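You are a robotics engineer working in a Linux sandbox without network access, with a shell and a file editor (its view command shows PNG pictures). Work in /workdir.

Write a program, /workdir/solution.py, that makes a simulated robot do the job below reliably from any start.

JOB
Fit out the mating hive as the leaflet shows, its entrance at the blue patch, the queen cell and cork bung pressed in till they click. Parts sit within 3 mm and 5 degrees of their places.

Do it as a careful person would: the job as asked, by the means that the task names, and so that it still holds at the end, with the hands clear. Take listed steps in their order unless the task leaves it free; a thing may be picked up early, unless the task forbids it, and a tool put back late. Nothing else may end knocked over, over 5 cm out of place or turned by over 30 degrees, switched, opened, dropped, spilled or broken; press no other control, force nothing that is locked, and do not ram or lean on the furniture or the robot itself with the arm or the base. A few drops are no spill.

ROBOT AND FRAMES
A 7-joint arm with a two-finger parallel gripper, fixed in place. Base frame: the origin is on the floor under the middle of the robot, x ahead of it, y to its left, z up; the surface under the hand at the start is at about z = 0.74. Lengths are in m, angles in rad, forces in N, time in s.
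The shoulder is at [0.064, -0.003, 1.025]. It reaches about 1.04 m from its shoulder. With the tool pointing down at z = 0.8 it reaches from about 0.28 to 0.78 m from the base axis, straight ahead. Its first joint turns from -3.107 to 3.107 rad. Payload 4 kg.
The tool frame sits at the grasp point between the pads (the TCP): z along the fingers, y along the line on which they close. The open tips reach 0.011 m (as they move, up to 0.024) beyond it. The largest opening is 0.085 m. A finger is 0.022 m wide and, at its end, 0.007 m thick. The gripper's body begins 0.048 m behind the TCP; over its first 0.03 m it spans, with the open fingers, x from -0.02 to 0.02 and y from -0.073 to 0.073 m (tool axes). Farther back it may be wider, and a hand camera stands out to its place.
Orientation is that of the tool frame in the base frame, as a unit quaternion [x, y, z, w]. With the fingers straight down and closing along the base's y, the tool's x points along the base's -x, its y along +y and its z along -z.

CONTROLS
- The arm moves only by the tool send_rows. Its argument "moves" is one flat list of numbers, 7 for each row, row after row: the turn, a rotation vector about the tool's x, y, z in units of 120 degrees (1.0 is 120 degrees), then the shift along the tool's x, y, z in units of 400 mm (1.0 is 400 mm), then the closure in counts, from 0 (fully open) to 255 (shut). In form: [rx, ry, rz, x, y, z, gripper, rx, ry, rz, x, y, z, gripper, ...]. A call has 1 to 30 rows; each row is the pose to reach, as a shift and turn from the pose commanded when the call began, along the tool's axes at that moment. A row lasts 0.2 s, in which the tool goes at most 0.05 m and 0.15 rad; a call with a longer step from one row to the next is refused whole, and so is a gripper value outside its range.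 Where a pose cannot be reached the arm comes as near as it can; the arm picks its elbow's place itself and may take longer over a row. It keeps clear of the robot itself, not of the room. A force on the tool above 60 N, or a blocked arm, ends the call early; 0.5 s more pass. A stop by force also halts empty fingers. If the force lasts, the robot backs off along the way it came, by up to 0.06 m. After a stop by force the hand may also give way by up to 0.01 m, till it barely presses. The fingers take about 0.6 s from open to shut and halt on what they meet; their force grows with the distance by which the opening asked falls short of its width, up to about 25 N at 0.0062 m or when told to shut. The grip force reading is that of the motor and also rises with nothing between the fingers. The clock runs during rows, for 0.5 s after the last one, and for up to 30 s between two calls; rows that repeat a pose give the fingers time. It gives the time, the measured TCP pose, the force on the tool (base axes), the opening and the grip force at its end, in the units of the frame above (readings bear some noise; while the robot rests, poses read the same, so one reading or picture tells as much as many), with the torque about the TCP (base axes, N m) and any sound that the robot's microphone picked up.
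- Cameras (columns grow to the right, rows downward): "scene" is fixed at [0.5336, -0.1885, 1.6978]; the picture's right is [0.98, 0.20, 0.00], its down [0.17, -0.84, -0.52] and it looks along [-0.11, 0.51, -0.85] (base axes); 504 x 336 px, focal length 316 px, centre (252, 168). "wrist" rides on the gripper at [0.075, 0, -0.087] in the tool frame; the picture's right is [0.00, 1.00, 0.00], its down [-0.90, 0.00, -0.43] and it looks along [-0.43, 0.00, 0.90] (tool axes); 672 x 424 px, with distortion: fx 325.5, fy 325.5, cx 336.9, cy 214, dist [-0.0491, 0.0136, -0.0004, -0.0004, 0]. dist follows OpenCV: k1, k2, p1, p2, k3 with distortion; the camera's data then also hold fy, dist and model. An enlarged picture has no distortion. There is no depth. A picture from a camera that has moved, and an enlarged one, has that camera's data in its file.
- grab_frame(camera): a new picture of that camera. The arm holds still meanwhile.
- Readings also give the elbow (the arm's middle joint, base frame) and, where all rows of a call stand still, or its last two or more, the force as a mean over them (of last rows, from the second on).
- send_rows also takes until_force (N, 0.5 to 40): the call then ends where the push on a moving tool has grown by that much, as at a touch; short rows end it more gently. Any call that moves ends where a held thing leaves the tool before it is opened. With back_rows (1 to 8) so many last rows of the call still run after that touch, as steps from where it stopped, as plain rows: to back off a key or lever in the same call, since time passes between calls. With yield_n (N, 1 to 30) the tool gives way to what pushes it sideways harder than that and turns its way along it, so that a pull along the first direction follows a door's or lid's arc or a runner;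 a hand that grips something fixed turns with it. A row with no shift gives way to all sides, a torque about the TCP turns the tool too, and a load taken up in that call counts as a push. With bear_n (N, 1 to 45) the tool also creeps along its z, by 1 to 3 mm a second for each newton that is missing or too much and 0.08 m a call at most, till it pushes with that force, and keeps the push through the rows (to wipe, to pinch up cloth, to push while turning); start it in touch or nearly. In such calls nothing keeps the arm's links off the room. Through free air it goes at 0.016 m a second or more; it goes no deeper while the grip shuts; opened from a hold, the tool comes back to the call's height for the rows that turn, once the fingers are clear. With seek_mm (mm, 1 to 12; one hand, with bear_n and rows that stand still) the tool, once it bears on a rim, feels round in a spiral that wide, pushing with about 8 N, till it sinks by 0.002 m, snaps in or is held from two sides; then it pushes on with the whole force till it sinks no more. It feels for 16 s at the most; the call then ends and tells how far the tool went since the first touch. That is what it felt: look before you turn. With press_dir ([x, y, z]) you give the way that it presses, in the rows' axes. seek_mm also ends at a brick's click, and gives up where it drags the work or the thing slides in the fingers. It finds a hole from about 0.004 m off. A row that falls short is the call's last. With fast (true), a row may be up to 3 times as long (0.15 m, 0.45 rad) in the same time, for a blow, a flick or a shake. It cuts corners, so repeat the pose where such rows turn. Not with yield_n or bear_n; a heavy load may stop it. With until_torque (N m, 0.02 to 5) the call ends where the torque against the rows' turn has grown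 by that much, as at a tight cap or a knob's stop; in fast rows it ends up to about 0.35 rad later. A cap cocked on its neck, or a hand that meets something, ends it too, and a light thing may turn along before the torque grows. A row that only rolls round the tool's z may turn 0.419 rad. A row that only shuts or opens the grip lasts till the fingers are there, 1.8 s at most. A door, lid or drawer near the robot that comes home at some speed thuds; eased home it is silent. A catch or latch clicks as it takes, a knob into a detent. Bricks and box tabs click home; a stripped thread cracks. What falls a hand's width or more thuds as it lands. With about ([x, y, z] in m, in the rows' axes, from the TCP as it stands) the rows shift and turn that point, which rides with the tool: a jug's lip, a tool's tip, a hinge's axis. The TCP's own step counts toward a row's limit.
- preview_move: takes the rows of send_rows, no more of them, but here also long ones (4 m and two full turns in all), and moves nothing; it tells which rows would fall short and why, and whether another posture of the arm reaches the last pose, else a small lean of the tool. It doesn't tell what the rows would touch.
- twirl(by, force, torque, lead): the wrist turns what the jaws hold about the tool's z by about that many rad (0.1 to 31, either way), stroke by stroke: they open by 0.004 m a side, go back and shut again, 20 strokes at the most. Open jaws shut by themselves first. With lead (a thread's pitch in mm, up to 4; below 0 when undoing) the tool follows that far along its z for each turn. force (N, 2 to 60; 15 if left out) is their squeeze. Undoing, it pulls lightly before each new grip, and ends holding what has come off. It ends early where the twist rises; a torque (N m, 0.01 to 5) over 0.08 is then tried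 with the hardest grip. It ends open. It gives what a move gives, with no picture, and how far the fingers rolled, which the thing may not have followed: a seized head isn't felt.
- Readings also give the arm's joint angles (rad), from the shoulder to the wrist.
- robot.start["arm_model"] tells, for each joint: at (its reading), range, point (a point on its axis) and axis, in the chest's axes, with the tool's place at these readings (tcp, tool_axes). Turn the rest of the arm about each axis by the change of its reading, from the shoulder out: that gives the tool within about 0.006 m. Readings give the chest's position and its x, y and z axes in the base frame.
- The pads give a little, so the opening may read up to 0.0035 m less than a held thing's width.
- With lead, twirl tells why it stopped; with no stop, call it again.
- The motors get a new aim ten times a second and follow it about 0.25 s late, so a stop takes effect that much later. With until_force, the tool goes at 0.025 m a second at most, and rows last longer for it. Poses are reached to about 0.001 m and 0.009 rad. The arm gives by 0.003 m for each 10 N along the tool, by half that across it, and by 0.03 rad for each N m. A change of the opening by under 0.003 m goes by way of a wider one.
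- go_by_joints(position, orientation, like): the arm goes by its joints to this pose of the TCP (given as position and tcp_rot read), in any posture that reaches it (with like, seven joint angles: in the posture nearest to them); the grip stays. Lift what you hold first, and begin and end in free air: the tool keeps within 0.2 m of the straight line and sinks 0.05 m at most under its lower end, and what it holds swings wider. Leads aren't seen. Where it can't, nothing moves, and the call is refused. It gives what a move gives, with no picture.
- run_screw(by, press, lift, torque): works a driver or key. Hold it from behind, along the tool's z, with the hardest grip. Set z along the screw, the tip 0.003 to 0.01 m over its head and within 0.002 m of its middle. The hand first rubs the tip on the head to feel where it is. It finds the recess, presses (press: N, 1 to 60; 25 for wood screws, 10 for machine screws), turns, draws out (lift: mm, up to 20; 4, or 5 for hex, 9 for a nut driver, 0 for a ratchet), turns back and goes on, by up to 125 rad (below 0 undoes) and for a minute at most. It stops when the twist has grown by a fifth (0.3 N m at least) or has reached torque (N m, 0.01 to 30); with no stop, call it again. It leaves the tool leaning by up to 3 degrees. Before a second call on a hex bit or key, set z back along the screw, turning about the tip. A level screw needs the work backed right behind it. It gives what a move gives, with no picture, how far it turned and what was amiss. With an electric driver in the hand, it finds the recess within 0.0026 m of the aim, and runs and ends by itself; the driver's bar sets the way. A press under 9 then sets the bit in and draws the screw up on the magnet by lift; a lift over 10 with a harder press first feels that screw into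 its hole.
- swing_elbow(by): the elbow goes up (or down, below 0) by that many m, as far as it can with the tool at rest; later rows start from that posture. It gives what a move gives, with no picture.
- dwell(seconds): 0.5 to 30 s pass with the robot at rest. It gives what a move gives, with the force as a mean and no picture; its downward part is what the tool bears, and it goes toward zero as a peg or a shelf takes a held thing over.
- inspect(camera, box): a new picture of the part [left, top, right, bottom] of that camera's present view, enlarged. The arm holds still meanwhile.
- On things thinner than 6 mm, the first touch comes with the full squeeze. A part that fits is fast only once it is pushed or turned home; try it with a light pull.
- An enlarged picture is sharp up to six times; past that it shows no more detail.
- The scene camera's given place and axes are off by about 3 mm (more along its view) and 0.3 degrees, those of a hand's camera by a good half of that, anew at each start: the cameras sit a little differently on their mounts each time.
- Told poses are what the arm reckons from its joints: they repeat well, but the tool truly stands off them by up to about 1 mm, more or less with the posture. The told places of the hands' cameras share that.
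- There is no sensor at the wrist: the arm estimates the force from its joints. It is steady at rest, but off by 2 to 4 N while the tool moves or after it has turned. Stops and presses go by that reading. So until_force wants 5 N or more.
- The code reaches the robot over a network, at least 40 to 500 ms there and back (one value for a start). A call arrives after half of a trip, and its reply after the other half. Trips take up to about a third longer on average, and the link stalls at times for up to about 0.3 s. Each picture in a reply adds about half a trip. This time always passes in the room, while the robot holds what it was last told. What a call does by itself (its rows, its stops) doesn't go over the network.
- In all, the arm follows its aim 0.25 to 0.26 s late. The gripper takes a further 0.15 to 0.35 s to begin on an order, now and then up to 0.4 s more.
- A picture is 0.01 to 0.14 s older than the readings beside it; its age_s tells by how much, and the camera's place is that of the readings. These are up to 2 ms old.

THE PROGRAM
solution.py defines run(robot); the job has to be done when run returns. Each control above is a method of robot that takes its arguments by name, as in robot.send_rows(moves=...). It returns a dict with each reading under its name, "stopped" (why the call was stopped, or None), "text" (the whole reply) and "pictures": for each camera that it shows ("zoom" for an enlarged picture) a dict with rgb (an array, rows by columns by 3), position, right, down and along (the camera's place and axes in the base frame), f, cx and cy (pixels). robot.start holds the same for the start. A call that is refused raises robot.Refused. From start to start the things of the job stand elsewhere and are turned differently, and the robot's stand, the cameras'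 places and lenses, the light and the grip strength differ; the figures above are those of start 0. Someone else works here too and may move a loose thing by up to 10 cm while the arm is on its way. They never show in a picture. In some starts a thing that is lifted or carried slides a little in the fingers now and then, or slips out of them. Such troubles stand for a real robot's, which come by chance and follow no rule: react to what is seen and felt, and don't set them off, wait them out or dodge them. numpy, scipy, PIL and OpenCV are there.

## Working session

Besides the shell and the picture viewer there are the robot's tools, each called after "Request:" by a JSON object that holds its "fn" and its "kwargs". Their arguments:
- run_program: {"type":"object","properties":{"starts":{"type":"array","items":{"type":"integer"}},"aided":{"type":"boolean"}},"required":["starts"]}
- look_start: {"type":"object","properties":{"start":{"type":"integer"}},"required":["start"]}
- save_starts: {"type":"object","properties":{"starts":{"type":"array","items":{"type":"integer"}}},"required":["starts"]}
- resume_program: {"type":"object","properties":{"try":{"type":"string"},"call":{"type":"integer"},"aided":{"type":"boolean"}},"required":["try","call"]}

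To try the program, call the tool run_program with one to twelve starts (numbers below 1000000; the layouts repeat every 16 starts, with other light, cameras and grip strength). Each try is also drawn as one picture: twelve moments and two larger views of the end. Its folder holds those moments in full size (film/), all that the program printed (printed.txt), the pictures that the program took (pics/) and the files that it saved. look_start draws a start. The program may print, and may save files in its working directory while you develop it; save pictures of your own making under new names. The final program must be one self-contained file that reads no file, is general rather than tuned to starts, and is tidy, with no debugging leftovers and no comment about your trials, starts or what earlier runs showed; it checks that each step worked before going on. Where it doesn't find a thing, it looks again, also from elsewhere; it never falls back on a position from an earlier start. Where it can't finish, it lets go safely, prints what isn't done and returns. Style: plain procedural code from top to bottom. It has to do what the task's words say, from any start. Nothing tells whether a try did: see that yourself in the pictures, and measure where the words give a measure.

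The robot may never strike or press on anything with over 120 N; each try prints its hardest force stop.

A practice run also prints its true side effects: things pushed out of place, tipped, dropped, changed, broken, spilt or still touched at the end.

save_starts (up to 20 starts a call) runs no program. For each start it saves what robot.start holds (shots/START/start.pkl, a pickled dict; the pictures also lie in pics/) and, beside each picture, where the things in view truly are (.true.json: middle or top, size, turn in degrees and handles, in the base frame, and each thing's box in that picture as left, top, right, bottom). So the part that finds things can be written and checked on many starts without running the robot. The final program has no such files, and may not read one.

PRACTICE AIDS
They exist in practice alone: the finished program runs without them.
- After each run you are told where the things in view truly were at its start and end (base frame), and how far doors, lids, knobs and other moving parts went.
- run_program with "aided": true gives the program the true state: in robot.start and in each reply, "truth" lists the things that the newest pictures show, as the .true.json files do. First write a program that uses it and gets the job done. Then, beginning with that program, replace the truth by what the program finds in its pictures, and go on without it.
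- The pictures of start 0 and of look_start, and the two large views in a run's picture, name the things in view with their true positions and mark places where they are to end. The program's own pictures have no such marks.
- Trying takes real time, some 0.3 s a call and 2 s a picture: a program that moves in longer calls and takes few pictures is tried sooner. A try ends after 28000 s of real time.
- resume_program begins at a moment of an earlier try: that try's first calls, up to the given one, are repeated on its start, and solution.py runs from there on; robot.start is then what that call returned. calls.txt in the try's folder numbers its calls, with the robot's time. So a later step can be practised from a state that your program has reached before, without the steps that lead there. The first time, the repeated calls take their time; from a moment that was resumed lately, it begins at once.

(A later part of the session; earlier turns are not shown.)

```bash
cd /workdir; cat dev/p5.py dev/p6.py dev/hooks.py dev/e7.py dev/off.py tmp/show.py
```

```text
# ---------------------------------------------------------------- choosing a grasp

# For each part: what it sits on, its place there, and how high above that place it first meets its guides.
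SEATS = {"grille": ("floor", shift(-35, 0, -5), 6), "body": ("floor", shift(), 11),
         "gate": ("body", shift(-35, -71.4, 0), 25), "excluder": ("body", shift(57.8), 97),
         "tub": ("body", shift(91.5), 100), "fondant": ("tub", shift(z=3), 97),
         **{f"frame {k + 1}": ("body", shift(33 * k - 99, 0, 18), 12) for k in range(5)},
         "crown": ("body", shift(z=94), 7), "bung": ("crown", shift(91, 0, 2), 10),
         "cell": ("crown", shift(-49.5, 0, -14), 26), "roof": ("crown", shift(z=-6), 32)}
ONE_WAY_ROUND = ("body", "crown")
ROUND = ("bung", "cell")


def pinch(x, y, tip_height, yaw, tilt, width, cost=0.0):
    """A grasp in a part's frame, with the pads' lowest corner at the given height."""
    pose = (shift(x, y, tip_height + 11 * abs(sin(tilt))) @ turn(z=yaw) @ DOWN
            @ turn(y=tilt) @ shift(z=-tip_reach(width)))
    return {"pose": pose, "width": width, "cost": cost + 0.6 * abs(tilt)}


def grasps_for(name):
    kind, tilts = kind_of(name), (0, 8, -8, 16, -16, 24, -24, 32, -32)
    if kind == "body":
        spots = [(x, y, 0, 12, abs(x) / 5) for x in (0, -33, 30, -66, -90, 90) for y in (-62, 62)]
        spots += [(x, y, 90, 11, 12 + abs(y) / 4) for x in (-124.5, 124.5) for y in (0, -25, 25)]
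        return [pinch(x, y, 70, yaw + flip, tilt, width, cost)
                for x, y, yaw, width, cost in spots for flip in (0, 180) for tilt in tilts + (40, -40)]
    if kind == "gate":
        return [pinch(0, side * (2.3 - 11 * cos(tilt)), 31, yaw, tilt * side * sin(yaw), 44)
                for side in (-1, 1) for yaw in (-90, 90) for tilt in (17, 25)]
    if kind in ROUND:
        tip_height, width = (11.5, 34) if kind == "bung" else (27.5, 24)
        return [pinch(0, 0, tip_height, yaw, tilt, width) for yaw in range(0, 360, 15) for tilt in tilts[:7]]
    x, tip_height, yaw, width = {"grille": (0, 5.5, 0, 8), "excluder": (0, 76, 90, 4), "tub": (0, 84, 90, 50),
                                 "fondant": (0, 70, 90, 36), "frame": (0, 71.5, 90, 18),
                                 "crown": (10, 13.5, 90, 20), "roof": (0, 43.5, 0, 20)}[kind]
    return [pinch(x, 0, tip_height, yaw + flip, tilt, width) for flip in (0, 180) for tilt in tilts]


def seat_of(name):
    base, place, _ = SEATS[name]
    return state["places"][base] @ place


def hand_room(tool, opening, name, enough=6.0):
    """How much room the hand has at a pose and on its way straight down to it."""
    skin = apply(tool, hand_model(opening)["skin"])
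    return min(clearance(np.concatenate([skin, skin + 12 * UP, skin[::3] + 60 * UP]), (name,), enough),
               skin[:, 2].min() - TABLE + 1)


def strain(tool, rise):
    """How awkward a pose and the one above it are for the arm; None out of reach."""
    joints = posture(tool)
    if joints is None or posture(shift(z=rise) @ tool) is None:
        return None
    return 0.02 * abs(joints[6]) + 0.2 * max(0.0, abs(joints[6]) - 140) + 0.3 * max(0.0, 40 - joints[3])


def release_height(name, tool, width):
    """How far above its seat a part must be let go, since the fingers do not fit beside it."""
    for height in np.arange(0, 32, 0.5):
        if hand_room(shift(z=height) @ tool, width + 4, name, 1.0) > 0.6:
            return height
    return None


def plan_grasp(name, seats, grasps):
    """The best way to take a part from where it is to one of the seats, or None."""
    options, entry = [], SEATS[name][2]
    for grasp in grasps:
        taking = strain(state["places"][name] @ grasp["pose"], 45)
        for seat in seats if taking is not None else ():
            putting = strain(seat @ grasp["pose"], entry + 30)
            if putting is not None:
                options.append((grasp["cost"] + taking + putting, len(options), grasp, seat))
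    best, rooms = None, {}
    for cost, _, grasp, seat in sorted(options):
        if best and cost >= best["cost"]:
            break
        if id(grasp) not in rooms:
            tool = state["places"][name] @ grasp["pose"]
            rooms[id(grasp)] = max((min(hand_room(tool, grasp["width"] + spare, name), spare / 2), spare)
                                   for spare in (14, 9, 5))
        room, spare = rooms[id(grasp)]
        cost += 0.7 * (6 - room) ** 2
        if room < -1.5 or best and cost >= best["cost"]:
            continue
        height = release_height(name, seat @ grasp["pose"], grasp["width"])
        if height is not None and (not best or cost + 3 * height < best["cost"]):
            best = dict(grasp, cost=cost + 3 * height, opening=grasp["width"] + spare, seat=seat, room=room, height=height)
    return best


def seats_for(name):
    """The poses in which a part sits rightly."""
    step = 360 if name in ONE_WAY_ROUND else 15 if name in ROUND else 180
    return [seat_of(name) @ turn(z=yaw) for yaw in range(0, 360, step)]


# ---------------------------------------------------------------- taking and putting

def home_in(goal, heights, way=UP):
    """Near a pose in steps, making up each time for how far the arm lags behind its aim."""
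    for height in heights:
        lag = inverse(state["tool"]) @ state["aim"]
        lag = lag if pose_gap(lag, np.eye(4)) < 4 else np.eye(4)
        move(shift(*(way * height)) @ goal @ lag, stride=12.0, rest=2)
        dbg('  home', height, brief(inverse(shift(*(way * height)) @ goal) @ state["tool"]), 'lag', brief(lag))


def corners_of(name, pose=None):
    return apply(state["places"][name] if pose is None else pose, model_of(name)["corners"])


def take(name):
    """Pick a part up.  Gives the grasp, or None."""
    grasp = plan_grasp(name, seats_for(name), grasps_for(name))
    if grasp is None:
        return None
    dbg('plan', name, brief(grasp["pose"]), {k: grasp[k] for k in ('opening', 'room', 'height', 'cost')})
    depth = corners_of(name)[:, 2].max() - apply(state["places"][name] @ grasp["pose"], hand_model(grasp["opening"])["skin"])[:, 2].min()
    if not travel(shift(z=depth + 30) @ state["places"][name] @ grasp["pose"], 70):
        return None
    views = []
    for spread, height in (((4, 4, 1, 1, 1, 3), 10), ((1.5, 1.5, 1, 1, 1, 1), 3)):
        views.append(snap(corners_of(name)))
        before = state["places"][name]
        state["places"][name], support, _ = fit(name, before, views, spread)
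        dbg(' seen', name, brief(inverse(before) @ state["places"][name]), round(support, 2))
        goal = state["places"][name] @ grasp["pose"]
        if height == 3:
            grip(grasp["opening"])
        home_in(goal, [depth + height])
    stopped = feel(goal @ inverse(state["tool"]) @ state["aim"])
    dbg(' down', stopped, brief(inverse(goal) @ state["tool"]), state["force"])
    grip(0)
    dbg(' shut', state["opening"], state["reply"]["grip_force"], brief(inverse(goal) @ state["tool"]), state["force"])
    pose = state["places"].pop(name)
    state["held"] = (name, inverse(grasp["pose"]))
    stopped = feel(shift(*(pose[:3, 2] * 35)) @ state["aim"], force=20, stride=5)
    dbg(' lifted', stopped, state["opening"], state["force"])
    return grasp


def look_at_work(name, spread=1.0):
    """Measure how the part lies in the fingers and where its seat is."""
    base, in_hand = SEATS[name][0], state["held"][1]
    view = snap(np.concatenate([corners_of(name, state["tool"] @ in_hand), corners_of(name, seat_of(name))]), 25)
    pose, support, firm = fit(name, view["tool"] @ in_hand, [view], np.array([2, 0.3, 2, 1, 3, 0.5]) * spread,
                           pivot=view["tool"] @ shift(z=15))
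    dbg(' in hand', name, brief(inverse(view["tool"] @ in_hand) @ pose), round(support, 2), np.sqrt(np.diag(np.linalg.inv(firm))))
    state["held"] = (name, inverse(view["tool"]) @ pose)
    if name not in ("crown", "roof"):
        view["screens"].append((model_of(name), pose, 1.0))
        before = state["places"][base]
        state["places"][base], support, firm = fit(base, before, [view], np.array([1, 1, 0.3, 0.05, 0.05, 0.4]) * spread)
        dbg(' base', base, brief(inverse(before) @ state["places"][base]), round(support, 2), np.sqrt(np.diag(np.linalg.inv(firm))))


def put(name, grasp):
    """Put the held part into its seat."""
    entry, way_round = SEATS[name][2], inverse(seat_of(name)) @ grasp["seat"]

    def goal():
        return seat_of(name) @ way_round @ inverse(state["held"][1])

    if not travel(shift(z=(110 if name == "gate" else entry) + 25) @ goal()):
        return False
    look_at_work(name)
    if name == "gate":
        move(shift(*(-8 * state["places"]["body"][:3, 1])) @ shift(z=entry + 85) @ goal())
        move(shift(*(-8 * state["places"]["body"][:3, 1])) @ shift(z=entry + 20) @ goal())
    home_in(goal(), [entry + 14, entry + 9])
    look_at_work(name, 0.5)
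    home_in(goal(), [entry + 6, entry + 4, entry + 2])
    end = shift(z=grasp["height"]) @ goal() @ inverse(state["tool"]) @ state["aim"]
    stopped = feel(shift(z=-min(10, entry - grasp["height"])) @ state["aim"], stride=1.5) or feel(shift(z=3) @ end) or feel(shift(z=0 if grasp["height"] else -6) @ end, stride=1)
    dbg(' inserted', stopped, brief(inverse(seat_of(name) @ way_round) @ state["tool"] @ state["held"][1]), state["force"])
    snap(corners_of(name, seat_of(name)), 25)
    if name in ROUND:
        stopped = feel(shift(z=-15) @ state["aim"], force=25, stride=1)
        dbg(' pressed', stopped, brief(inverse(seat_of(name) @ way_round) @ state["tool"] @ state["held"][1]), state["force"])
    if stopped:
        move(shift(z=state["tool"][2, 3] - state["aim"][2, 3]) @ state["aim"])
    grip(grasp["width"] + 4)
    state["held"], state["places"][name] = None, seat_of(name) @ way_round
    dbg(' open', state["opening"], state["force"])
    feel(shift(z=12) @ state["aim"])
    move(shift(z=40) @ state["aim"] @ shift(z=-40 if name == "gate" else 0))
    grip(85)
    before = state["places"][name]
    state["places"][name], support, firm = fit(name, before, [snap(corners_of(name), 20)], (2, 2, 2, 1, 1, 1))
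    dbg('SEATED', name, brief(inverse(before) @ state["places"][name]), round(support, 2), np.sqrt(np.diag(np.linalg.inv(firm))))
    return True




# ---- development hooks
import pickle, builtins, traceback
LOG = []
TRUTH = {}
class Spy:
    def __init__(s, robot): s.r = robot; s.start = robot.start; s.Refused = robot.Refused; s.n = 0; s.last = None
    def __getattr__(s, k):
        def call(**kw):
            s.n += 1
            r = getattr(s.r, k)(**kw); s.last = r
            if 'clock' in r: TRUTH['clock'] = r['clock']
            if r.get('truth'): TRUTH['now'] = r['truth']
            extra = [l for l in r['text'].split('\n') if l.split(':')[0] not in ('clock','position','tcp_rot','wrist_force','torque','opening','grip_force','joint angles','elbow','chest position','chest axes',"joints allow a turn about the tool's z of")]
            extra = [l for l in extra if 'as much as was asked' not in l and 'mean' not in l[:40]]
            if extra and k not in ('inspect', 'grab_frame'): dbg('   >>', k, extra)
            return r
        return call
def dbg(*a):
    with open('dev.txt', 'a') as f: builtins.print('[%s %.0fs p%d]' % (getattr(state.get('robot'), 'n', ''), TRUTH.get('clock', 0), len(LOG) - 1), *a, file=f)
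def print(*a):
    dbg('PRINT', *a); builtins.print(*a)
_snap = snap
def snap(*a, **k):
    v = _snap(*a, **k); r = state['robot'].last
    import sys
    LOG.append(dict(new=1, n=state['robot'].n, picture=r['pictures']['zoom'], truth=r.get('truth'), tool=v['tool'], mount=state['mount'], opening=state['opening'],
                    places=dict(state['places']), held=state['held'], by=sys._getframe(1).f_code.co_name, fits=[]))
    v['id'] = len(LOG) - 1
    return v
_fit = fit
def fit(name, pose, views, spread, pivot=None, screens=None):
    out = _fit(name, pose, views, spread, pivot, screens)
    if LOG: LOG[-1]['fits'].append(dict(name=name, start=pose, views=[v.get('id') for v in views], spread=spread, pivot=pivot, pose=out[0], support=out[1]))
    return out
def brief(T): return '%s %s' % (np.round(T[:3, 3], 1), np.round(rotation_of(T), 2))
_run = run
def run(robot):
    np.set_printoptions(suppress=True, precision=2, linewidth=200)
    try: _run(Spy(robot))
    except Exception: builtins.print(traceback.format_exc())
    finally:
        pickle.dump(dict(log=LOG, start=dict(robot.start), places=state.get('places'), mount=state.get('mount')), open('log.pkl', 'wb'))
TN={'hive body':'body','floor grille':'grille','feeder tub':'tub','comb frame':'frame','fondant block':'fondant','entrance gate':'gate','crown board':'crown','hive roof':'roof','queen excluder':'excluder','queen cell':'cell','cork bung':'bung','leaflet':'leaflet'}
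def true_pose(t):
    k=TN[t['name']];c=np.array(t['centre'])*1000
    if k=='body': return shift(*c)@turn(z=t['yaw'])@shift(0,5,-50)
    return shift(*c)@turn(z=t['yaw'])@turn(y=t.get('tilt',0) if k=='cell' else 0)@shift(0,0,-MODELS[k]['middle'][2])
def true_places(entries):
    T={};fr={}
    for e in entries:
        for t in e['truth'] or []:
            if t['name'] not in TN: continue
            if TN[t['name']]=='frame': fr[round(t['centre'][1]*100)]=true_pose(t)
            else: T[TN[t['name']]]=true_pose(t)
    for i,k in enumerate(sorted(fr,reverse=True)): T['frame %d'%(i+1)]=fr[k]
    return T
def begin(robot):
    state.clear()
    state.update(robot=robot, held=None, mount=MOUNT, places={"robot": shift(*SHOULDER[:2], TABLE)})
    take_readings(robot.start)
    state.update(aim=state["tool"], closure=255 * max(0.0, 1 - state["opening"] / 85),
                 lens=view_of(robot.start["pictures"]["wrist"]))

def run(robot):
    begin(robot)
    move(shift(z=max(0,1100-state['aim'][2,3]))@state['aim'],45)
    first=from_polar((45,420,1130,0,0,0))
    go_by_joints(first)
    travel(first,85)
    views=[snap()]
    hive=true_places(LOG+[robot.start])['frame 1']@shift(-195,0,20)
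    for x,y in[(300,0),(-300,0),(0,0)]:
        travel(viewpoint(apply(hive,(x,y,-28)),470 if x else 330,aim=8),85)
        views.append(snap())
    views.append(snap(corners_of('pads',state['tool']),3))
    state['mount'],hive=solve_mount(views,hive)
    state['places'].update(true_places(LOG+[robot.start]),floor=hive,holders=hive)
    for name in SEATS:
        grasp=take(name)
        if grasp is None or not put(name,grasp):
            print('failed',name);return
"""offline helpers"""
import sys,pickle,numpy as np,cv2,time,os,glob
os.chdir('/workdir')
np.set_printoptions(suppress=True,precision=2,linewidth=200)
for _f in sorted(glob.glob('dev/p[0-9].py')): exec(compile(open(_f).read(),_f,'exec'))
TN={'hive body':'body','floor grille':'grille','feeder tub':'tub','comb frame':'frame','fondant block':'fondant','entrance gate':'gate','crown board':'crown','hive roof':'roof','queen excluder':'excluder','queen cell':'cell','cork bung':'bung','leaflet':'leaflet'}
def rundir(run):
    if isinstance(run,int): return sorted(glob.glob('runs/%03d_*'%run))[0]
    return run if run.startswith('runs') else 'runs/'+run
def load(run):
    D=pickle.load(open(rundir(run)+'/log.pkl','rb'))
    state.clear();state.update(held=None,places={})
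    take_readings(D['start']);state['lens']=view_of(D['start']['pictures']['wrist'])
    state['mount']=state['told mount']=MOUNT;state['woff']=(state['lens']['camera']@inverse(MOUNT))[:3,3]-state['tool'][:3,3];state['aim']=state['tool']
    return D
def V(e,mount=None):
    v=view_of(e['picture']);v['tool']=e['tool'] if 'new' in e else shift(*-state['woff'])@v['camera']@inverse(MOUNT);v['camera']=v['tool']@(e['mount'] if mount is None else mount)
    v['screens']=[(hand_model(e['opening'])['fingers'],v['tool'],1.0)];v['raw']=e['picture']['rgb'];return v
def brief(T): return '%s %s'%(np.round(T[:3,3],2),np.round(rotation_of(T),2))
def bright(im,g=.75): return ((np.clip(im,0,255)/255.)**g*255).astype(np.uint8)
def dots(im,px,col=(0,255,255),r=10,k=1):
    for q in px:
        q=(q+.5)*k-.5
        if abs(q).max()<5000: cv2.circle(im,(int(q[0]*16),int(q[1]*16)),r,col,-1,cv2.LINE_AA,4)
    return im
def draw(v,items,k=1,screens=None):
    im=bright(v.get('raw',v['rgb']))
    if k!=1: im=cv2.resize(im,None,fx=k,fy=k,interpolation=cv2.INTER_CUBIC)
    im=np.ascontiguousarray(im)
    cols=[(0,255,255),(255,0,255),(0,255,0),(255,0,0),(80,80,255)]
    for i,(n,p) in enumerate(items):
        dots(im,project(v,visible_dots(n,p,v,screens_for(n) if screens is None else screens)[0])[0],cols[i%5],k=k)
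    return im
def mont(ims,n):
    w=max(i.shape[1] for i in ims);h=max(i.shape[0] for i in ims)
    W=np.zeros((h*((len(ims)+n-1)//n),w*n,3),np.uint8)
    for k,i in enumerate(ims): W[h*(k//n):h*(k//n)+i.shape[0],w*(k%n):w*(k%n)+i.shape[1]]=i
    return W
def save(im,n='tmp/a.png'): cv2.imwrite(n,np.ascontiguousarray(im[...,::-1]))
def label(im,t,y=14): 
    im=np.ascontiguousarray(im);cv2.putText(im,t,(4,y),0,.5,(0,0,0),3);cv2.putText(im,t,(4,y),0,.5,(255,255,0),1);return im
SURV=sorted(glob.glob('runs/009_*'))+sorted(glob.glob('runs/010_*'))
def rect(v,T,z,xr,yr,s=4,axis=2,step=10,g=.7):
    xs=np.arange(xr[0],xr[1],1/s);ys=np.arange(yr[1],yr[0],-1/s);X,Y=np.meshgrid(xs,ys)
    L=[X,Y];L.insert(axis,X*0+z)
    q=project(v,apply(T,np.stack(L,-1)))[0].astype(np.float32)
    im=bright(cv2.remap(v['raw'],q[...,0],q[...,1],cv2.INTER_CUBIC),g)
    for x in range(int(np.ceil(xr[0]/step))*step,xr[1],step):
        cv2.putText(im,str(x),(int((x-xr[0])*s)-10,10),0,.35,(0,255,255))
        for y in range(int(np.ceil(yr[0]/step))*step,yr[1],step):
            cv2.circle(im,(int((x-xr[0])*s),int((yr[1]-y)*s)),1,(0,255,255),-1)
            cv2.putText(im,str(y),(0,int((yr[1]-y)*s)+3),0,.35,(0,255,255))
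    return im
def true_pose(t):
    k=TN[t['name']];c=np.array(t['centre'])*1000
    if k=='body': return shift(*c)@turn(z=t['yaw'])@shift(0,5,-50)
    return shift(*c)@turn(z=t['yaw'])@turn(y=t.get('tilt',0) if k=='cell' else 0)@shift(0,0,-MODELS[k]['middle'][2])
def true_places(entries):
    T={};fr={}
    for e in entries:
        for t in e['truth'] or []:
            if t['name'] not in TN: continue
            if TN[t['name']]=='frame': fr[round(t['centre'][1]*100)]=true_pose(t)
            else: T[TN[t['name']]]=true_pose(t)
    for i,k in enumerate(sorted(fr,reverse=True)): T['frame %d'%(i+1)]=fr[k]
    return T
"""show.py RUN idx,idx,... [cols] [scale]: logged pictures with their fits"""
exec(open('/workdir/dev/off.py').read())
run=sys.argv[1];run=int(run) if run.isdigit() else run
D=load(run);L=D['log'];ims=[]
k=float(sys.argv[4]) if len(sys.argv)>4 else 1
for i in sys.argv[2].split(','):
    e=L[int(i.rstrip('r'))];v=V(e);state['places']=e['places']
    items=[] if i.endswith('r') else list({f['name']:f['pose'] for f in e['fits']}.items())
    ims.append(label(draw(v,items,k=k),'%s %s '%(i,e['by'])+' '.join('%s %.2f'%(f['name'],f['support']) for f in e['fits'][-3:])))
save(mont(ims,int(sys.argv[3]) if len(sys.argv)>3 else 3))
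```

View /workdir/start0/pics/000_scene.png

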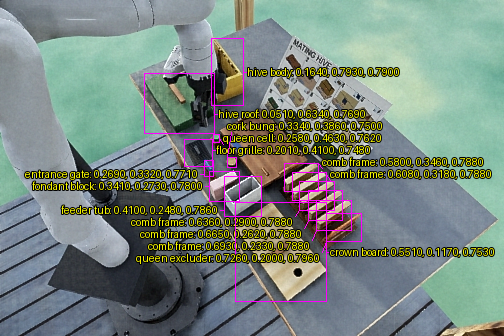

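```bash
cd /workdir; cat runs/012_start27/dev.txt | cut -c1-220 | head -170; ls runs/012_start27 start0/pics
```

```text
[16 31s p4] plan grille [-0. -0. 30.] [  0. 180.   0.] {'opening': 22, 'room': 6.0, 'height': np.float64(0.0), 'cost': np.float64(2.8266924017792006)}
[19 38s p5]  seen grille [0.3 0.2 0.3] [ 0.16  0.16 -0.09] 0.89
[20 40s p5]   home 21.180607711861285 [ 0.2 -0.2  0.4] [-0.05 -0.08 -0.12] lag [-0.1 -0.   0.2] [0.04 0.06 0.04]
[22 42s p6]  seen grille [-0.  -0.   0.1] [0.03 0.01 0.01] 0.88
[24 46s p6]   home 14.180607711861285 [-0.1  0.2 -0.3] [-0.02 -0.09 -0.11] lag [-0.3  0.1 -0.1] [0.09 0.14 0.16]
[25 48s p6]  down None [ 0.1 -0.4  0.1] [0.17 0.08 0.14] [-0.8  0.7  0.7]
[26 49s p6]  shut 7.9 35.2 [ 0.1 -0.2  0. ] [0.17 0.08 0.14] [-1.1  0.8  0.7]
[27 52s p6]  lifted None 7.9 [ 0.2 -0.4 -1.2]
[30 57s p7]  in hand grille [-0.1  0.   0.6] [ 0.02 -0.28 -0.  ] 0.86 [0.12 0.11 0.24 0.4  0.41 0.15]
[30 57s p7]  base floor [-0.  -0.8  0.3] [0.01 0.01 0.17] 0.62 [0.13 0.14 0.14 0.05 0.05 0.11]
[31 59s p7]   home 20 [-0.6  0.2 -0.1] [ 0.23 -0.01 -0.16] lag [-0.2  0.3 -0.2] [ 0.08  0.12 -0.06]
[32 61s p7]   home 15 [ 0.2 -0.1 -0.6] [-0.2   0.16  0.35] lag [ 0.4  0.1 -0.1] [-0.15  0.13  0.1 ]
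[34 62s p8]  in hand grille [ 0.  -0.  -0.1] [-0.02  0.06 -0.04] 0.86 [0.12 0.08 0.24 0.3  0.4  0.13]
[34 62s p8]  base floor [ 0.2 -0.1  0.2] [0.   0.   0.02] 0.57 [0.13 0.14 0.11 0.02 0.02 0.11]
[35 64s p8]   home 12 [0.  0.3 0.9] [ 0.35  0.   -0.1 ] lag [0.2 0.2 0.4] [ 0.11 -0.17 -0.16]
[36 66s p8]   home 10 [ 0.3  0.2 -0.5] [-0.46 -0.16 -0.1 ] lag [ 0.2 -0.2 -0.6] [-0.24 -0.17 -0.06]
[37 67s p8]   home 8 [ 0.1 -0.   0. ] [ 0.2  -0.06 -0.1 ] lag [-0.1 -0.4 -0.1] [ 0.22 -0.01  0.04]
[40 72s p8]  inserted stopped in row 9: the force on the tool changed by as much as was asked; the commanded pose now lies on the row's line, as far along as the tool got [0.1 0.2 0.5] [-0.03  0.13  0.1 ] [-0.9  0.1  0.2
[44 77s p9]  open 11.9 [-0.4  0.6  0. ]
[49 84s p10] SEATED grille [ 0.5 -0.3  0.1] [0.27 0.1  0.17] 0.82 [0.08 0.08 0.27 0.27 0.27 0.08]
[49 84s p10] plan body [ -0.  -62.   94.5] [  0. 180.   0.] {'opening': 26, 'room': 6.0, 'height': np.float64(0.0), 'cost': np.float64(4.991551971756527)}
[52 89s p11]  seen body [ 0.1  1.1 -0. ] [0.39 0.11 0.02] 0.72
[53 92s p11]   home 39.433659373756655 [0.3 0.8 0.2] [ 0.43 -0.   -0.05] lag [-0.   0.3 -0.2] [ 0.14 -0.1   0.22]
[55 93s p12]  seen body [-0.1  0.1  0. ] [ 0.02 -0.03 -0.  ] 0.66
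[57 97s p12]   home 32.433659373756655 [-0.  -0.8 -0.2] [-0.26 -0.15 -0.05] lag [-0.4 -0.5 -0.3] [-0.3 -0.1 -0.2]
[58 100s p12]  down None [0.1 0.7 0.3] [-0.21 -0.05 -0.05] [ 0.5 -0.1  0.3]
[59 101s p12]  shut 11.9 34.6 [ 0.   0.  -0.9] [ 0.08  0.32 -0.05] [0.8 0.8 0. ]
[60 104s p12]  lifted None 11.9 [-1.5  0.4 -3.5]
[63 110s p13]  in hand body [-0.1 -0.8 -6.2] [-0.6   0.02  0.02] 0.76 [0.21 0.07 0.3  0.1  0.15 0.06]
[63 110s p13]  base floor [0.4 0.7 0.2] [ 0.01  0.   -0.25] 0.73 [0.16 0.16 0.24 0.05 0.05 0.13]
[64 112s p13]   home 25 [-0.2  0.5 -0.1] [-0.04 -0.09 -0.05] lag [-0.8  0.7 -0.2] [-0.2   0.08 -0.07]
[65 113s p13]   home 20 [-0.4  0.3  0.1] [-0.21  0.1  -0.05] lag [-0.6  0.2 -0.1] [-0.16  0.17 -0.02]
[67 115s p14]  in hand body [ 0.2  0.2 -0.1] [ 0.1  -0.07  0.02] 0.73 [0.2  0.06 0.28 0.1  0.15 0.05]
[67 115s p14]  base floor [-0.1  0.   0. ] [0.   0.   0.03] 0.72 [0.15 0.15 0.14 0.02 0.02 0.11]
[68 116s p14]   home 17 [ 0.4 -0.4 -0.1] [ 0.21  0.07 -0.05] lag [-0.2 -0.1 -0. ] [ 0.08 -0.04  0.15]
[69 118s p14]   home 15 [-0.4 -0.2  0.2] [-0.19 -0.01  0.47] lag [-0.5  0.4  0. ] [-0.13 -0.11  0.2 ]
[70 119s p14]   home 13 [-0.1  0.2 -0.2] [ 0.27 -0.08 -0.05] lag [-0.1  0.6 -0.2] [ 0.06 -0.09 -0.27]
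[73 125s p14]  inserted stopped in row 7: the force on the tool changed by as much as was asked; the commanded pose now lies on the row's line, as far along as the tool got [-0.5  0.1  1.5] [ 0.04  0.05 -0.06] [ 0.6 -0.2
[77 129s p15]  open 15.5 [-0.1  0.1 -1.1]
[82 136s p16] SEATED body [-0.7  1.2  1.3] [0.37 0.12 0.05] 0.71 [0.15 0.09 0.16 0.08 0.13 0.06]
[82 136s p16] plan gate [ -0.  -14.6  55.2] [-118.14 -118.14  -17.66] {'opening': 58, 'room': 6.0, 'height': np.float64(0.0), 'cost': np.float64(10.932187589753376)}
[85 142s p17]  seen gate [0.3 0.7 0.2] [ 0.13  0.01 -0.03] 0.95
[86 145s p17]   home 28.406734995182546 [ 0.  -0.   0.1] [-0.13 -0.11  0.27] lag [ 0.4  0.1 -0.1] [-0.1  -0.16  0.24]
[88 146s p18]  seen gate [-0.   0.1  0.3] [ 0.13 -0.   -0.01] 0.94
[90 150s p18]   home 21.406734995182546 [ 0.4  0.  -0.2] [-0.13 -0.24  0.26] lag [ 0.3  0.1 -0.1] [ 0.03 -0.05 -0.03]
[91 152s p18]  down None [ 0.1 -0.2  0.4] [ 0.16 -0.15 -0.21] [ 0.4  0.1 -0.1]
[92 154s p18]  shut 43.9 34.7 [-0.3 -0.   0.3] [ 0.39  0.2  -0.22] [0.5 0.4 0.7]
[93 156s p18]  lifted None 43.9 [-1.3 -0.4 -2.2]
[96 162s p19]  in hand gate [ 0.1 -0.4 -2.1] [-1.33 -0.08 -0.06] 0.86 [0.56 0.2  0.97 0.6  0.37 0.37]
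[96 162s p19]  base body [ 0.3 -0.4 -0.1] [-0.06 -0.01 -0.03] 0.53 [0.13 0.15 0.27 0.05 0.05 0.06]
[99 167s p19]   home 39 [-0.2  1.3 -0.2] [ 0.1  -0.11 -0.16] lag [ 0.2  0.9 -0.3] [-0.1   0.11  0.16]
[100 169s p19]   home 34 [ 0.  -0.4 -0.5] [-0.08 -0.16  0.33] lag [ 0.5 -0.4 -0.1] [-0.21  0.22  0.31]
[102 170s p20]  in hand gate [ 0.  0. -0.] [-0.01 -0.01 -0.01] 0.76 [0.61 0.15 0.83 0.47 1.44 0.24]
[102 170s p20]  base body [-0.1 -0.4 -0. ] [-0.01 -0.   -0.01] 0.74 [0.16 0.19 0.15 0.02 0.02 0.11]
[103 172s p20]   home 31 [-0.4 -0.2  1. ] [-0.13  0.31  0.17] lag [0.3 0.1 0.5] [-0.21  0.25  0.04]
[104 173s p20]   home 29 [-0.   0.1 -0.1] [-0.24  0.26  0.15] lag [ 0.7  0.2 -0.5] [-0.07 -0.06 -0.13]
[105 175s p20]   home 27 [ 0.6 -0.3 -0.4] [ 0.22 -0.34 -0.36] lag [ 0.7  0.1 -0.4] [ 0.16 -0.32 -0.28]
[108 181s p20]  inserted stopped in row 6: the force on the tool changed by as much as was asked; the commanded pose now lies on the row's line, as far along as the tool got [0.3 0.4 2.2] [ 0.2  -0.05 -0.09] [-0.2 -0.4  
[112 185s p21]  open 47.9 [ 0.1 -0.2 -0.4]
[117 192s p22] SEATED gate [0.2 0.4 0. ] [-0.07  0.01 -0.03] 0.87 [0.51 0.52 1.78 0.98 0.98 0.53]
[117 192s p22] plan excluder [ -0.    0.  100.5] [127.28 127.28   0.  ] {'opening': 18, 'room': 6.0, 'height': np.float64(0.0), 'cost': np.float64(0.6374446116050114)}
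[120 198s p23]  seen excluder [0.7 0.8 0.1] [-0.26  0.96 -0.08] 0.48
[121 201s p23]   home 29.92636689048595 [ 0.1 -0.6 -0.2] [-0.1   0.    0.25] lag [ 0.5 -0.1 -0.4] [0.11 0.07 0.22]
[123 202s p24]  seen excluder [-2.  -0.3  0. ] [-0.24  1.2  -0.04] 0.46
[125 206s p24]   home 22.92636689048595 [ 0.1 -0.3 -0.3] [-0.09 -0.01 -0.2 ] lag [ 0.4  0.4 -0.2] [ 0.21  0.07 -0.03]
[126 208s p24]  down None [0.  0.6 0.8] [ 0.36 -0.19  0.31] [-0.5  0.5  1.5]
[127 210s p24]  shut 4.0 31.2 [0.2 0.2 0.3] [ 0.47 -0.15  0.21] [-0.7  1.1  1.3]
[128 212s p24]  lifted None 4.0 [ 0.7  0.4 -2.7]
[131 218s p25]  in hand excluder [0.1 0.1 0.4] [ 0.12 -0.01  0.12] 0.74 [0.93 0.09 0.82 0.21 0.82 0.12]
[131 218s p25]  base body [-0.   0.5 -0.4] [-0.05 -0.02  0.01] 0.68 [0.09 0.08 0.13 0.04 0.04 0.04]
[132 220s p25]   home 111 [-0.4 -0.1 -0.6] [ 0.06  0.02 -0.17] lag [ 0.3 -0.2 -0.6] [-0.14  0.05  0.11]
[133 222s p25]   home 106 [-0.2  0.   0.4] [0.06 0.03 0.34] lag [ 0.7 -0.1 -0. ] [-0.2   0.02  0.28]
[135 223s p26]  in hand excluder [-0.1  0.   0.1] [ 0.01  0.01 -0.1 ] 0.74 [0.7  0.08 0.66 0.19 0.68 0.11]
[135 223s p26]  base body [ 0.1 -0.2 -0. ] [-0.01 -0.    0.01] 0.69 [0.08 0.08 0.1  0.02 0.02 0.04]
[136 225s p26]   home 103 [ 0.3  0.3 -0.2] [-0.61 -0.11 -0.06] lag [ 0.8 -0.2 -0.3] [-0.35 -0.13 -0.01]
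[137 227s p26]   home 101 [ 0.3 -0.5  0.1] [ 0.07  0.04 -0.06] lag [ 0.5 -0.5 -0.2] [ 0.26 -0.01  0.06]
[138 228s p26]   home 99 [-0.7  0.2  0.1] [ 0.07  0.04 -0.06] lag [ 0.2 -0.1 -0.3] [ 0.18 -0.06  0.12]
[141 238s p26]  inserted stopped in row 9: the force on the tool changed by as much as was asked; the commanded pose now lies on the row's line, as far along as the tool got [-0.2  0.5  1.2] [-0.42  0.14  0.06] [-0.2  0.
[145 243s p27]  open 7.9 [ 0.6  1.  -0.7]
[150 250s p28] SEATED excluder [ 1.4 -0.2  0.5] [ 0.09 -1.07 -0.06] 0.61 [0.66 0.64 1.19 0.57 0.56 0.11]
[150 250s p28] plan tub [ -0.    0.  104.9] [127.28 127.28   0.  ] {'opening': 64, 'room': 6.0, 'height': np.float64(16.0), 'cost': np.float64(51.30448507905893)}
[153 257s p29]  seen tub [-0.3 -0.   0.1] [ 0.24 -0.02 -0.2 ] 0.73
[154 260s p29]   home 14.817410707923386 [-0.8  0.3  0. ] [-0.05  0.17  0.19] lag [-0.7 -0.5 -0. ] [-0.13  0.2   0.1 ]
[156 261s p30]  seen tub [ 0.  -0.2  0. ] [-0.2  0.  -0. ] 0.7
[158 266s p30]   home 7.817410707923386 [1.1 0.7 1.3] [-0.3   0.1  -0.17] lag [ 0.1 -0.7 -0. ] [-0.08  0.03 -0.09]
[159 267s p30]  down None [-0.6 -1.  -1.3] [ 0.23 -0.13  0.34] [-0.9  0.8  0.6]
[160 269s p30]  shut 50.2 35.2 [-0.5 -0.9 -1.3] [ 0.33 -0.17  0.34] [-0.7  0.4  0.3]
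[161 271s p30]  lifted None 50.2 [ 0.2  0.7 -1.8]
[164 278s p31]  in hand tub [ 0.3  0.7 -1.4] [ 0.03 -0.21 -0.  ] 0.69 [0.12 0.08 0.21 0.12 0.13 0.11]
[164 278s p31]  base body [0.1 0.2 0.1] [-0.01 -0.01 -0.01] 0.68 [0.14 0.12 0.19 0.05 0.05 0.05]
[165 281s p31]   home 114 [ 0.1  0.4 -0.1] [ 0.17 -0.16  0.05] lag [ 0.3 -0.2 -0.4] [-0.01 -0.2  -0.07]
[166 283s p31]   home 109 [-0.1 -0.2 -0.3] [-0.17  0.07  0.05] lag [ 0.1 -0.6 -0.3] [-0.18 -0.03 -0.12]
[168 284s p32]  in hand tub [ 0.  -0.1 -0. ] [-0.08 -0.01 -0.  ] 0.69 [0.12 0.07 0.2  0.11 0.13 0.1 ]
[168 284s p32]  base body [-0.  0.  0.] [-0.   -0.    0.02] 0.68 [0.13 0.11 0.13 0.02 0.02 0.05]
[169 286s p32]   home 106 [ 0.1 -0.2  0.2] [ 0.16 -0.24 -0.39] lag [ 0.2 -0.5  0.1] [-0.   -0.28 -0.17]
[170 287s p32]   home 104 [-0.1 -0.3  0.3] [-0.23  0.1   0.07] lag [ 0.1 -0.3 -0.1] [-0.16 -0.04  0.23]
[171 289s p32]   home 102 [0.1 0.5 0.3] [ 0.16 -0.24  0.08] lag [ 0.2  0.  -0.4] [ 0.06 -0.14  0.15]
[174 297s p32]  inserted None [ 0.2 -0.1 16.5] [-0.01 -0.18 -0.07] [ 0.1  0.3 -0.7]
[177 301s p33]  open 54.1 [0.5 0.1 0.3]
[182 307s p34] SEATED tub [ 0.5  0.1 -0.1] [-0.27 -0.17  0.61] 0.67 [0.15 0.15 0.34 0.15 0.15 0.1 ]
[182 307s p34] plan fondant [-0.  0. 93.] [127.28 127.28   0.  ] {'opening': 50, 'room': 6.0, 'height': np.float64(27.5), 'cost': np.float64(82.66942489074692)}
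[185 314s p35]  seen fondant [-0.1  0.6 -0.2] [ 0.23  0.02 -0.49] 0.73
[186 317s p35]   home 17.87037234163938 [0.6 0.2 0.1] [-0.17 -0.17  0.08] lag [ 0.8 -0.6  0.1] [-0.19  0.01  0.01]
[188 318s p36]  seen fondant [-0.1 -0.1 -0. ] [-0.07  0.01 -0.  ] 0.75
[190 322s p36]   home 10.870372341639381 [-0.4 -0.1  0.3] [-0.06  0.2  -0.02] lag [ 0.1 -0.8 -0. ] [-0.02  0.18 -0.07]
[191 323s p36]  down None [-0.2 -0.2  0.1] [ 0.05  0.24 -0.02] [-1.9  1.2 -0.5]
[192 325s p36]  shut 36.0 34.9 [-0.1 -0.  -0.3] [-0.15 -0.21 -0.02] [-1.6  2.  -0.4]
[193 328s p36]  lifted None 36.0 [ 0.3 -0.2 -4.9]
[196 333s p37]  in hand fondant [-0.1  0.4  0.2] [ 0.15  0.06 -0.  ] 0.58 [0.18 0.09 0.27 0.36 0.21 0.17]
[196 333s p37]  base tub [ 0.   0.2 -0. ] [-0.   -0.   -0.02] 0.7 [0.29 0.28 0.3  0.05 0.05 0.35]
[197 335s p37]   home 111 [-0.1 -0.9 -0.8] [-0.11  0.17 -0.06] lag [ 0.3 -1.  -1. ] [ 0.05 -0.15  0.12]
[198 337s p37]   home 106 [ 0.6 -0.1  0.1] [ 0.2  -0.57 -0.1 ] lag [ 0.4 -0.1 -0.2] [ 0.16 -0.32  0.18]
[200 338s p38]  in hand fondant [-0.1 -0.1 -0.1] [ 0.04  0.08 -0.01] 0.61 [0.17 0.08 0.26 0.32 0.2  0.14]
[200 338s p38]  base tub [-0.3 -0.  -0. ] [ 0.   -0.    0.03] 0.67 [0.22 0.22 0.15 0.02 0.02 0.19]
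[201 340s p38]   home 103 [-0.1  0.4 -0. ] [-0.03  0.21  0.45] lag [-0.3  0.1 -0.2] [-0.02  0.1   0.32]
[202 342s p38]   home 101 [-0.   0.4 -0. ] [-0.17 -0.35 -0.02] lag [-0.2 -0.4 -0.2] [ 0.01 -0.11 -0.13]
[203 343s p38]   home 99 [-0.6 -0.6 -0.1] [ 0.12  0.15 -0.06] lag [-0.1 -0.7 -0.1] [ 0.17  0.23 -0.12]
[206 351s p38]  inserted None [ 0.1  0.3 27.6] [0.15 0.12 0.06] [ 0.6  0.1 -4.4]
[209 354s p39]  open 40.300000000000004 [ 0.4 -0.3 -0.7]
[214 360s p40] SEATED fondant [0.  0.2 0.5] [0.21 0.03 0.13] 0.64 [0.45 0.46 0.56 0.62 0.62 0.16]
[214 360s p40] plan frame 1 [-0.   0.  95.9] [127.28 127.28   0.  ] {'opening': 27, 'room': np.float64(3.09797974644664), 'height': np.float64(5.0), 'cost': np.float64(21.479478200016615)}
[217 365s p41]  seen frame 1 [-0.2  1.3  0.8] [ 0.13  0.02 -0.09] 0.83
[218 367s p41]   home 17.996484496252492 [ 0.6 -0.1 -0.5] [-0.04 -0.39 -0.01] lag [ 0.4 -0.7 -0.4] [-0.05  0.06 -0.05]
[220 369s p42]  seen frame 1 [0.  0.5 0.6] [0.27 0.04 0.07] 0.88
[222 373s p42]   home 10.996484496252492 [-0.4 -0.3  0.5] [-0.12  0.07  0.06] lag [-0.2 -0.6  0.2] [-0.07  0.3  -0.03]
[223 374s p42]  down None [ 0.  -0.  -0.2] [-0.27  0.13  0.06] [-0.8 -0.4 -0.5]
[224 376s p42]  shut 18.2 35.0 [-0.1 -0.1 -0.2] [-0.12  0.07  0.06] [-0.6 -0.4 -0.6]
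[225 378s p42]  lifted None 18.2 [ 0.3 -0.4  0.5]
[228 384s p43]  in hand frame 1 [-0.1 -0.4 -0.4] [ 0.52  0.03 -0.1 ] 0.82 [0.29 0.12 0.79 0.97 0.73 0.16]
[228 384s p43]  base body [ 0.  -0.4 -0.1] [-0.01  0.   -0.03] 0.71 [0.09 0.1  0.14 0.04 0.05 0.05]
[229 387s p43]   home 26 [-0.4 -0.2  0.1] [-0.08  0.01  0.14] lag [ 0.3 -0.4  0.1] [-0.19 -0.05 -0.06]
[230 388s p43]   home 21 [0.5 0.3 0.3] [-0.08  0.01 -0.33] lag [ 0.7 -0.1  0.1] [-0.1  -0.06 -0.2 ]
[232 390s p44]  in hand frame 1 [-0.1 -0.  -0.1] [ 0.01  0.01 -0.07] 0.83 [0.25 0.09 0.64 0.49 0.59 0.13]
[232 390s p44]  base body [-0.1  0.1 -0.1] [-0.01  0.    0.  ] 0.64 [0.09 0.09 0.11 0.02 0.02 0.05]
[233 392s p44]   home 18 [-0.1  0.7 -0.2] [-0.3  -0.32  0.36] lag [ 0.2 -0.5 -0.1] [-0.09 -0.26  0.18]
[234 393s p44]   home 16 [-0.3 -0.7 -0.1] [ 0.38 -0.16 -0.26] lag [ 0.3 -1.1  0.1] [ 0.21  0.06 -0.19]
[235 395s p44]   home 14 [0.3 0.2 0.4] [-0.07  0.03 -0.15] lag [ 0.6 -0.4  0.3] [-0.17  0.22  0.07]
[238 399s p44]  inserted None [-0.4 -0.1  5.7] [ 0.03 -0.07 -0.36] [-0.9 -0.1 -0.2]
[241 402s p45]  open 22.1 [-1.4 -0.1  0. ]
[246 409s p46] SEATED frame 1 [-0.3  0.6  1.5] [ 0.31 -0.07 -0.09] 0.88 [0.6  0.59 0.84 0.8  0.81 0.14]
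[246 409s p46] plan frame 2 [-0.   0.  95.9] [127.28 127.28   0.  ] {'opening': 27, 'room': np.float64(3.8050865276331365), 'height': np.float64(0.0), 'cost': np.float64(3.97054004394082)}
[249 414s p47]  seen frame 2 [0.2 1.3 0.8] [ 0.23  0.04 -0.05] 0.88
[250 417s p47]   home 17.996484496252492 [-0.1 -0.2  0.6] [0.24 0.01 0.03] lag [ 0.6 -0.8  0.1] [-0.01  0.06 -0.06]
[252 418s p48]  seen frame 2 [-0.1  0.6  0.4] [0.38 0.03 0.04] 0.86
[254 422s p48]   home 10.996484496252492 [ 0.4  0.  -0.7] [-0.24 -0.18  0.07] lag [ 0.6 -0.7 -0.3] [-0.25  0.06 -0.09]
[255 424s p48]  down None [-0.3  0.2  0.3] [ 0.06  0.31 -0.44] [-0.7  0.   0. ]
[256 425s p48]  shut 18.2 35.2 [-0.5  0.1  0.6] [ 0.06  0.31 -0.44] [-0.6 -0.1 -0.4]
[257 428s p48]  lifted None 18.2 [ 0.5  1.6 -1.3]
[260 434s p49]  in hand frame 2 [-0.1 -0.1  0.6] [-0.34  0.02 -0.34] 0.82 [0.24 0.12 0.79 0.97 0.7  0.16]
[260 434s p49]  base body [ 0.2 -0.1 -0. ] [-0.01 -0.   -0.01] 0.68 [0.09 0.08 0.14 0.04 0.05 0.05]
[261 436s p49]   home 26 [0.6 0.5 0.3] [-0.25 -0.16  0.51] lag [ 1.  -0.6  0.4] [-0.18 -0.03  0.39]
[262 438s p49]   home 21 [-0.1 -0.8  0.1] [0.05 0.34 0.  ] lag [ 0.4 -1.1  0.2] [ 0.07  0.13 -0.12]
[264 439s p50]  in hand frame 2 [-0.  -0.2 -0.1] [ 0.55  0.   -0.03] 0.8 [0.27 0.09 0.63 0.5  0.62 0.14]
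[264 439s p50]  base body [-0.3  0.1  0. ] [-0.   -0.   -0.02] 0.68 [0.08 0.08 0.1  0.02 0.02 0.04]
[265 441s p50]   home 18 [-0.2 -0.1 -0.2] [ 0.28 -0.25  0.01] lag [ 0.5 -0.3  0.1] [ 0.01 -0.27 -0.06]
[266 443s p50]   home 16 [ 0.1  0.6 -0.2] [-0.22  0.04  0.01] lag [ 0.6 -0.2  0.3] [-0.27 -0.01 -0.07]
[267 444s p50]   home 14 [-0.2 -0.3  0.2] [-0.22  0.04  0.01] lag [ 0.5 -0.8  0.6] [-0.06 -0.05 -0.09]
[270 450s p50]  inserted stopped in row 9: the force on the tool changed by as much as was asked; the commanded pose now lies on the row's line, as far along as the tool got [0.  1.3 1.6] [ 0.17  0.1  -0.01] [-1.3 -0.9  
[274 455s p51]  open 22.1 [-0.6 -1.5 -0.8]
[279 461s p52] SEATED frame 2 [-0.3  0.3  2. ] [ 0.15 -0.09  0.24] 0.91 [0.59 0.59 0.82 0.8  0.8  0.15]
[279 461s p52] plan frame 3 [-0.   0.  95.9] [127.28 127.28   0.  ] {'opening': 27, 'room': np.float64(3.0979797464465832), 'height': np.float64(0.0), 'cost': np.float64(6.504694846388685)}
[282 467s p53]  seen frame 3 [-0.2  1.8  0.9] [ 0.08  0.03 -0.03] 0.75
[283 469s p53]   home 17.996484496252492 [-0.9  0.3  0.5] [-0.09 -0.23  0.2 ] lag [-0.1 -0.5 -0.1] [-0.01  0.13  0.34]
[285 470s p54]  seen frame 3 [0.  0.6 0.4] [ 0.42  0.02 -0.  ] 0.82
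[287 474s p54]   home 10.996484496252492 [-0.5  0.2  0.1] [-0.37 -0.02  0.19] lag [ 0.2 -0.3 -0.5] [-0.15  0.02  0.14]
[288 476s p54]  down None [0.2 0.3 0.1] [ 0.12 -0.31  0.2 ] [-0.7  0.2  1.7]
[289 477s p54]  shut 18.2 34.8 [ 0.9 -0.2 -1. ] [0.2  0.1  0.15] [-1.3  0.   2.9]
[290 480s p54]  lifted None 18.2 [ 0.4 -0.8 -1.6]
[291 484s p54]    >> send_rows ['stopped in row 14: the held thing left the tool; the commanded pose is now the measured one']
[291 484s p54] PRINT failed frame 3
runs/012_start27:
calls.txt
dev.txt
film
film.png
log.pkl
pics
printed.txt
solution.py

start0/pics:
000_scene.json
000_scene.png
000_wrist.json
000_wrist.png
```

```bash
cd /workdir; cat dev/meas.py | sed -n 55,105p; cat dev/e6.py; cat runs/012_start27/printed.txt | head -60
```

```text
    for b in boxes:
        lo=np.array(b[0::2])+eps;hi=np.array(b[1::2])-eps
        t0=(lo-P)/d;t1=(hi-P)/d
        a=np.minimum(t0,t1).max(1);e=np.maximum(t0,t1).min(1)
        h|=(a<e)&(e>0)&(a<1)
    return h
FING=[(-13,13,41,75,-60,13),(-13,13,-75,-41,-60,13)]
def pfit(views,model,par,fixed=(),reach=(3,2,1.2,.8,.6),show=None,gap=3):
    names=[k for k in par if k not in fixed];par=dict(par)
    def K(q): return [q.get(k,0) for k in('tx','ty','tz','wx','wy','wz','df','dc')]
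    seg0=np.array(model(par)[0],float);cnt=np.maximum(1,(np.linalg.norm(seg0[:,1]-seg0[:,0],axis=1)/gap).astype(int)).clip(1,25)
    idx=np.repeat(np.arange(len(seg0)),cnt);fr=np.concatenate([(np.arange(n)+.5)/n for n in cnt])[:,None]
    def pts(q):
        s=np.array(model(q)[0],float);T=pose(q['X'],q['Y'],q['Z'],q['A']);d=s[idx,1]-s[idx,0]
        return s[idx,0]+d*fr,d/np.linalg.norm(d,axis=1)[:,None],T
    p0=dict(par)
    for L in reach:
        P,D,T=pts(par);obs=[]
        for v0 in views:
            v=cal(v0,K(par));W=ap(T,P);q=proj(v,W);t=proj(v,ap(T,P+D*.1))-q;t/=np.linalg.norm(t,axis=1)[:,None];n=t[:,::-1]*[1,-1]
            ok=~hidden(ap(np.linalg.inv(T),v['p']),P,model(par)[1])&~hidden((v['p']-v['tp'])@v['tR'],(W-v['tp'])@v['tR'],FING)&(q>6).all(1)&(q<np.array(v['rgb'].shape[1::-1])-6).all(1)
            sc=v['f']/np.linalg.norm(W-v['p'],axis=1).mean();Lp=max(L*sc,1.5);s=np.arange(-Lp-1,Lp+1.01,.25)
            im=cv2.GaussianBlur(v['rgb'].astype(np.float32),(0,0),.8)
            pr=0
            for a in(-2,-1,0,1,2):
                g=(q[:,None]+n[:,None]*s[None,:,None]+t[:,None]*a).astype(np.float32);pr=pr+cv2.remap(im,g[...,0],g[...,1],cv2.INTER_CUBIC)/5
            G=np.linalg.norm(pr[:,4:]-pr[:,:-4],axis=2);s=s[2:-2];j=G.argmax(1);ok&=(j>0)&(j<len(s)-1)&(G.max(1)>2.5)
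            j=j.clip(1,len(s)-2);r=np.arange(len(j));a,b,c=G[r,j-1],G[r,j],G[r,j+1];o=s[j]+.125*(a-c)/(a-2*b+c-1e-6)
            obs.append((v0,ok,q+n*o[:,None],n,sc))
        def res(x):
            q=dict(par);q.update(zip(names,x));P,D,T=pts(q);W=ap(T,P)
            return np.concatenate([((proj(cal(v,K(q)),W[ok])-e[ok])*n[ok]).sum(1)/sc for v,ok,e,n,sc in obs]+[np.array([(q[k]-p0[k])*.02 for k in names])])
        r=least_squares(res,[par[k] for k in names],loss='cauchy',f_scale=L/4);par.update(zip(names,r.x))
    print('med res mm %.3f n %d'%(np.median(np.abs(r.fun)),len(r.fun)),{k:round(float(v),2) for k,v in par.items() if k in names})
    if show:
        P,D,T=pts(par);ims=[]
        for v,ok,e,n,sc in obs:
            im=((v['rgb']/255.)**.7*255).astype(np.uint8)
            for q in proj(cal(v,K(par)),ap(T,P[ok])): cv2.circle(im,(int(q[0]*16),int(q[1]*16)),14,(0,255,255),-1,cv2.LINE_AA,4)
            ims.append(im)
        save(mont(ims,show))
    return par
import io,contextlib
KN='tx ty tz wx wy wz'.split()
def repose(V,model,par,reach=(4,2.5,1.5,.8,.6)):
    out=[]
    for v in V:
        q=dict(par);q.update({k:0 for k in KN})
        with contextlib.redirect_stdout(io.StringIO()): q=pfit([v],model,q,fixed=[k for k in q if k not in KN],reach=reach)
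        out.append(cal(v,[q[k] for k in KN]))
    return out
def begin(robot):
    state.clear()
    state.update(robot=robot, held=None, places={"robot": shift(*SHOULDER[:2], TABLE)})
    take_readings(robot.start)
    state.update(aim=state["tool"], closure=255 * max(0.0, 1 - state["opening"] / 85),
                 lens=view_of(robot.start["pictures"]["wrist"]))
    state["mount"] = state["told mount"] = inverse(state["tool"]) @ state["lens"]["camera"]

def run(robot):
    begin(robot)
    move(shift(z=max(0,1100-state['aim'][2,3]))@state['aim'],45)
    first=from_polar((45,420,1130,0,0,0))
    dbg('joints',go_by_joints(first),state['joints'])
    travel(first,85)
    snap()
    frs=[t for t in robot.start['truth'] if t['name']=='comb frame']
    if len(frs)<5: frs=[t for t in TRUTH['now'] if t['name']=='comb frame']
    fr=sorted(frs,key=lambda t:-t['centre'][1])[0]
    hive=shift(fr['centre'][0]*1000,fr['centre'][1]*1000,768)@turn(z=fr['yaw'])@shift(-195)
    LOG[0]['hive']=hive
    bearing=heading(hive[:3,3]-SHOULDER)
    spot=apply(hive,(0,-50,200))
    for roll in (-120,120,0):
        dbg('cal',travel(shift(*spot)@turn(z=bearing+roll)@DOWN,85),state['joints'])
        snap(np.concatenate([apply(hive,MODELS["floor"]["corners"]),apply(state['tool'],[(11,50,-25),(11,-50,-25)])]))
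    snap(apply(state['tool'],[(11,50,-28),(11,-50,-28),(11,0,12)]),3)
    for x,y in[(430,-130),(300,80),(130,-150),(-130,-150),(-430,-130),(-480,130),(-220,150)]:
        p=viewpoint(apply(hive,(x,y,-28)),470,aim=8)
        if p is None: dbg('no view',x,y);continue
        dbg('survey',brief(p),travel(p,85),state['joints'],np.radians(posture(p)))
        snap()
    r=robot.grab_frame(camera='scene');LOG[-1]['scene']=r['pictures']['scene'];LOG[-1]['struth']=r['truth']
failed frame 3
```

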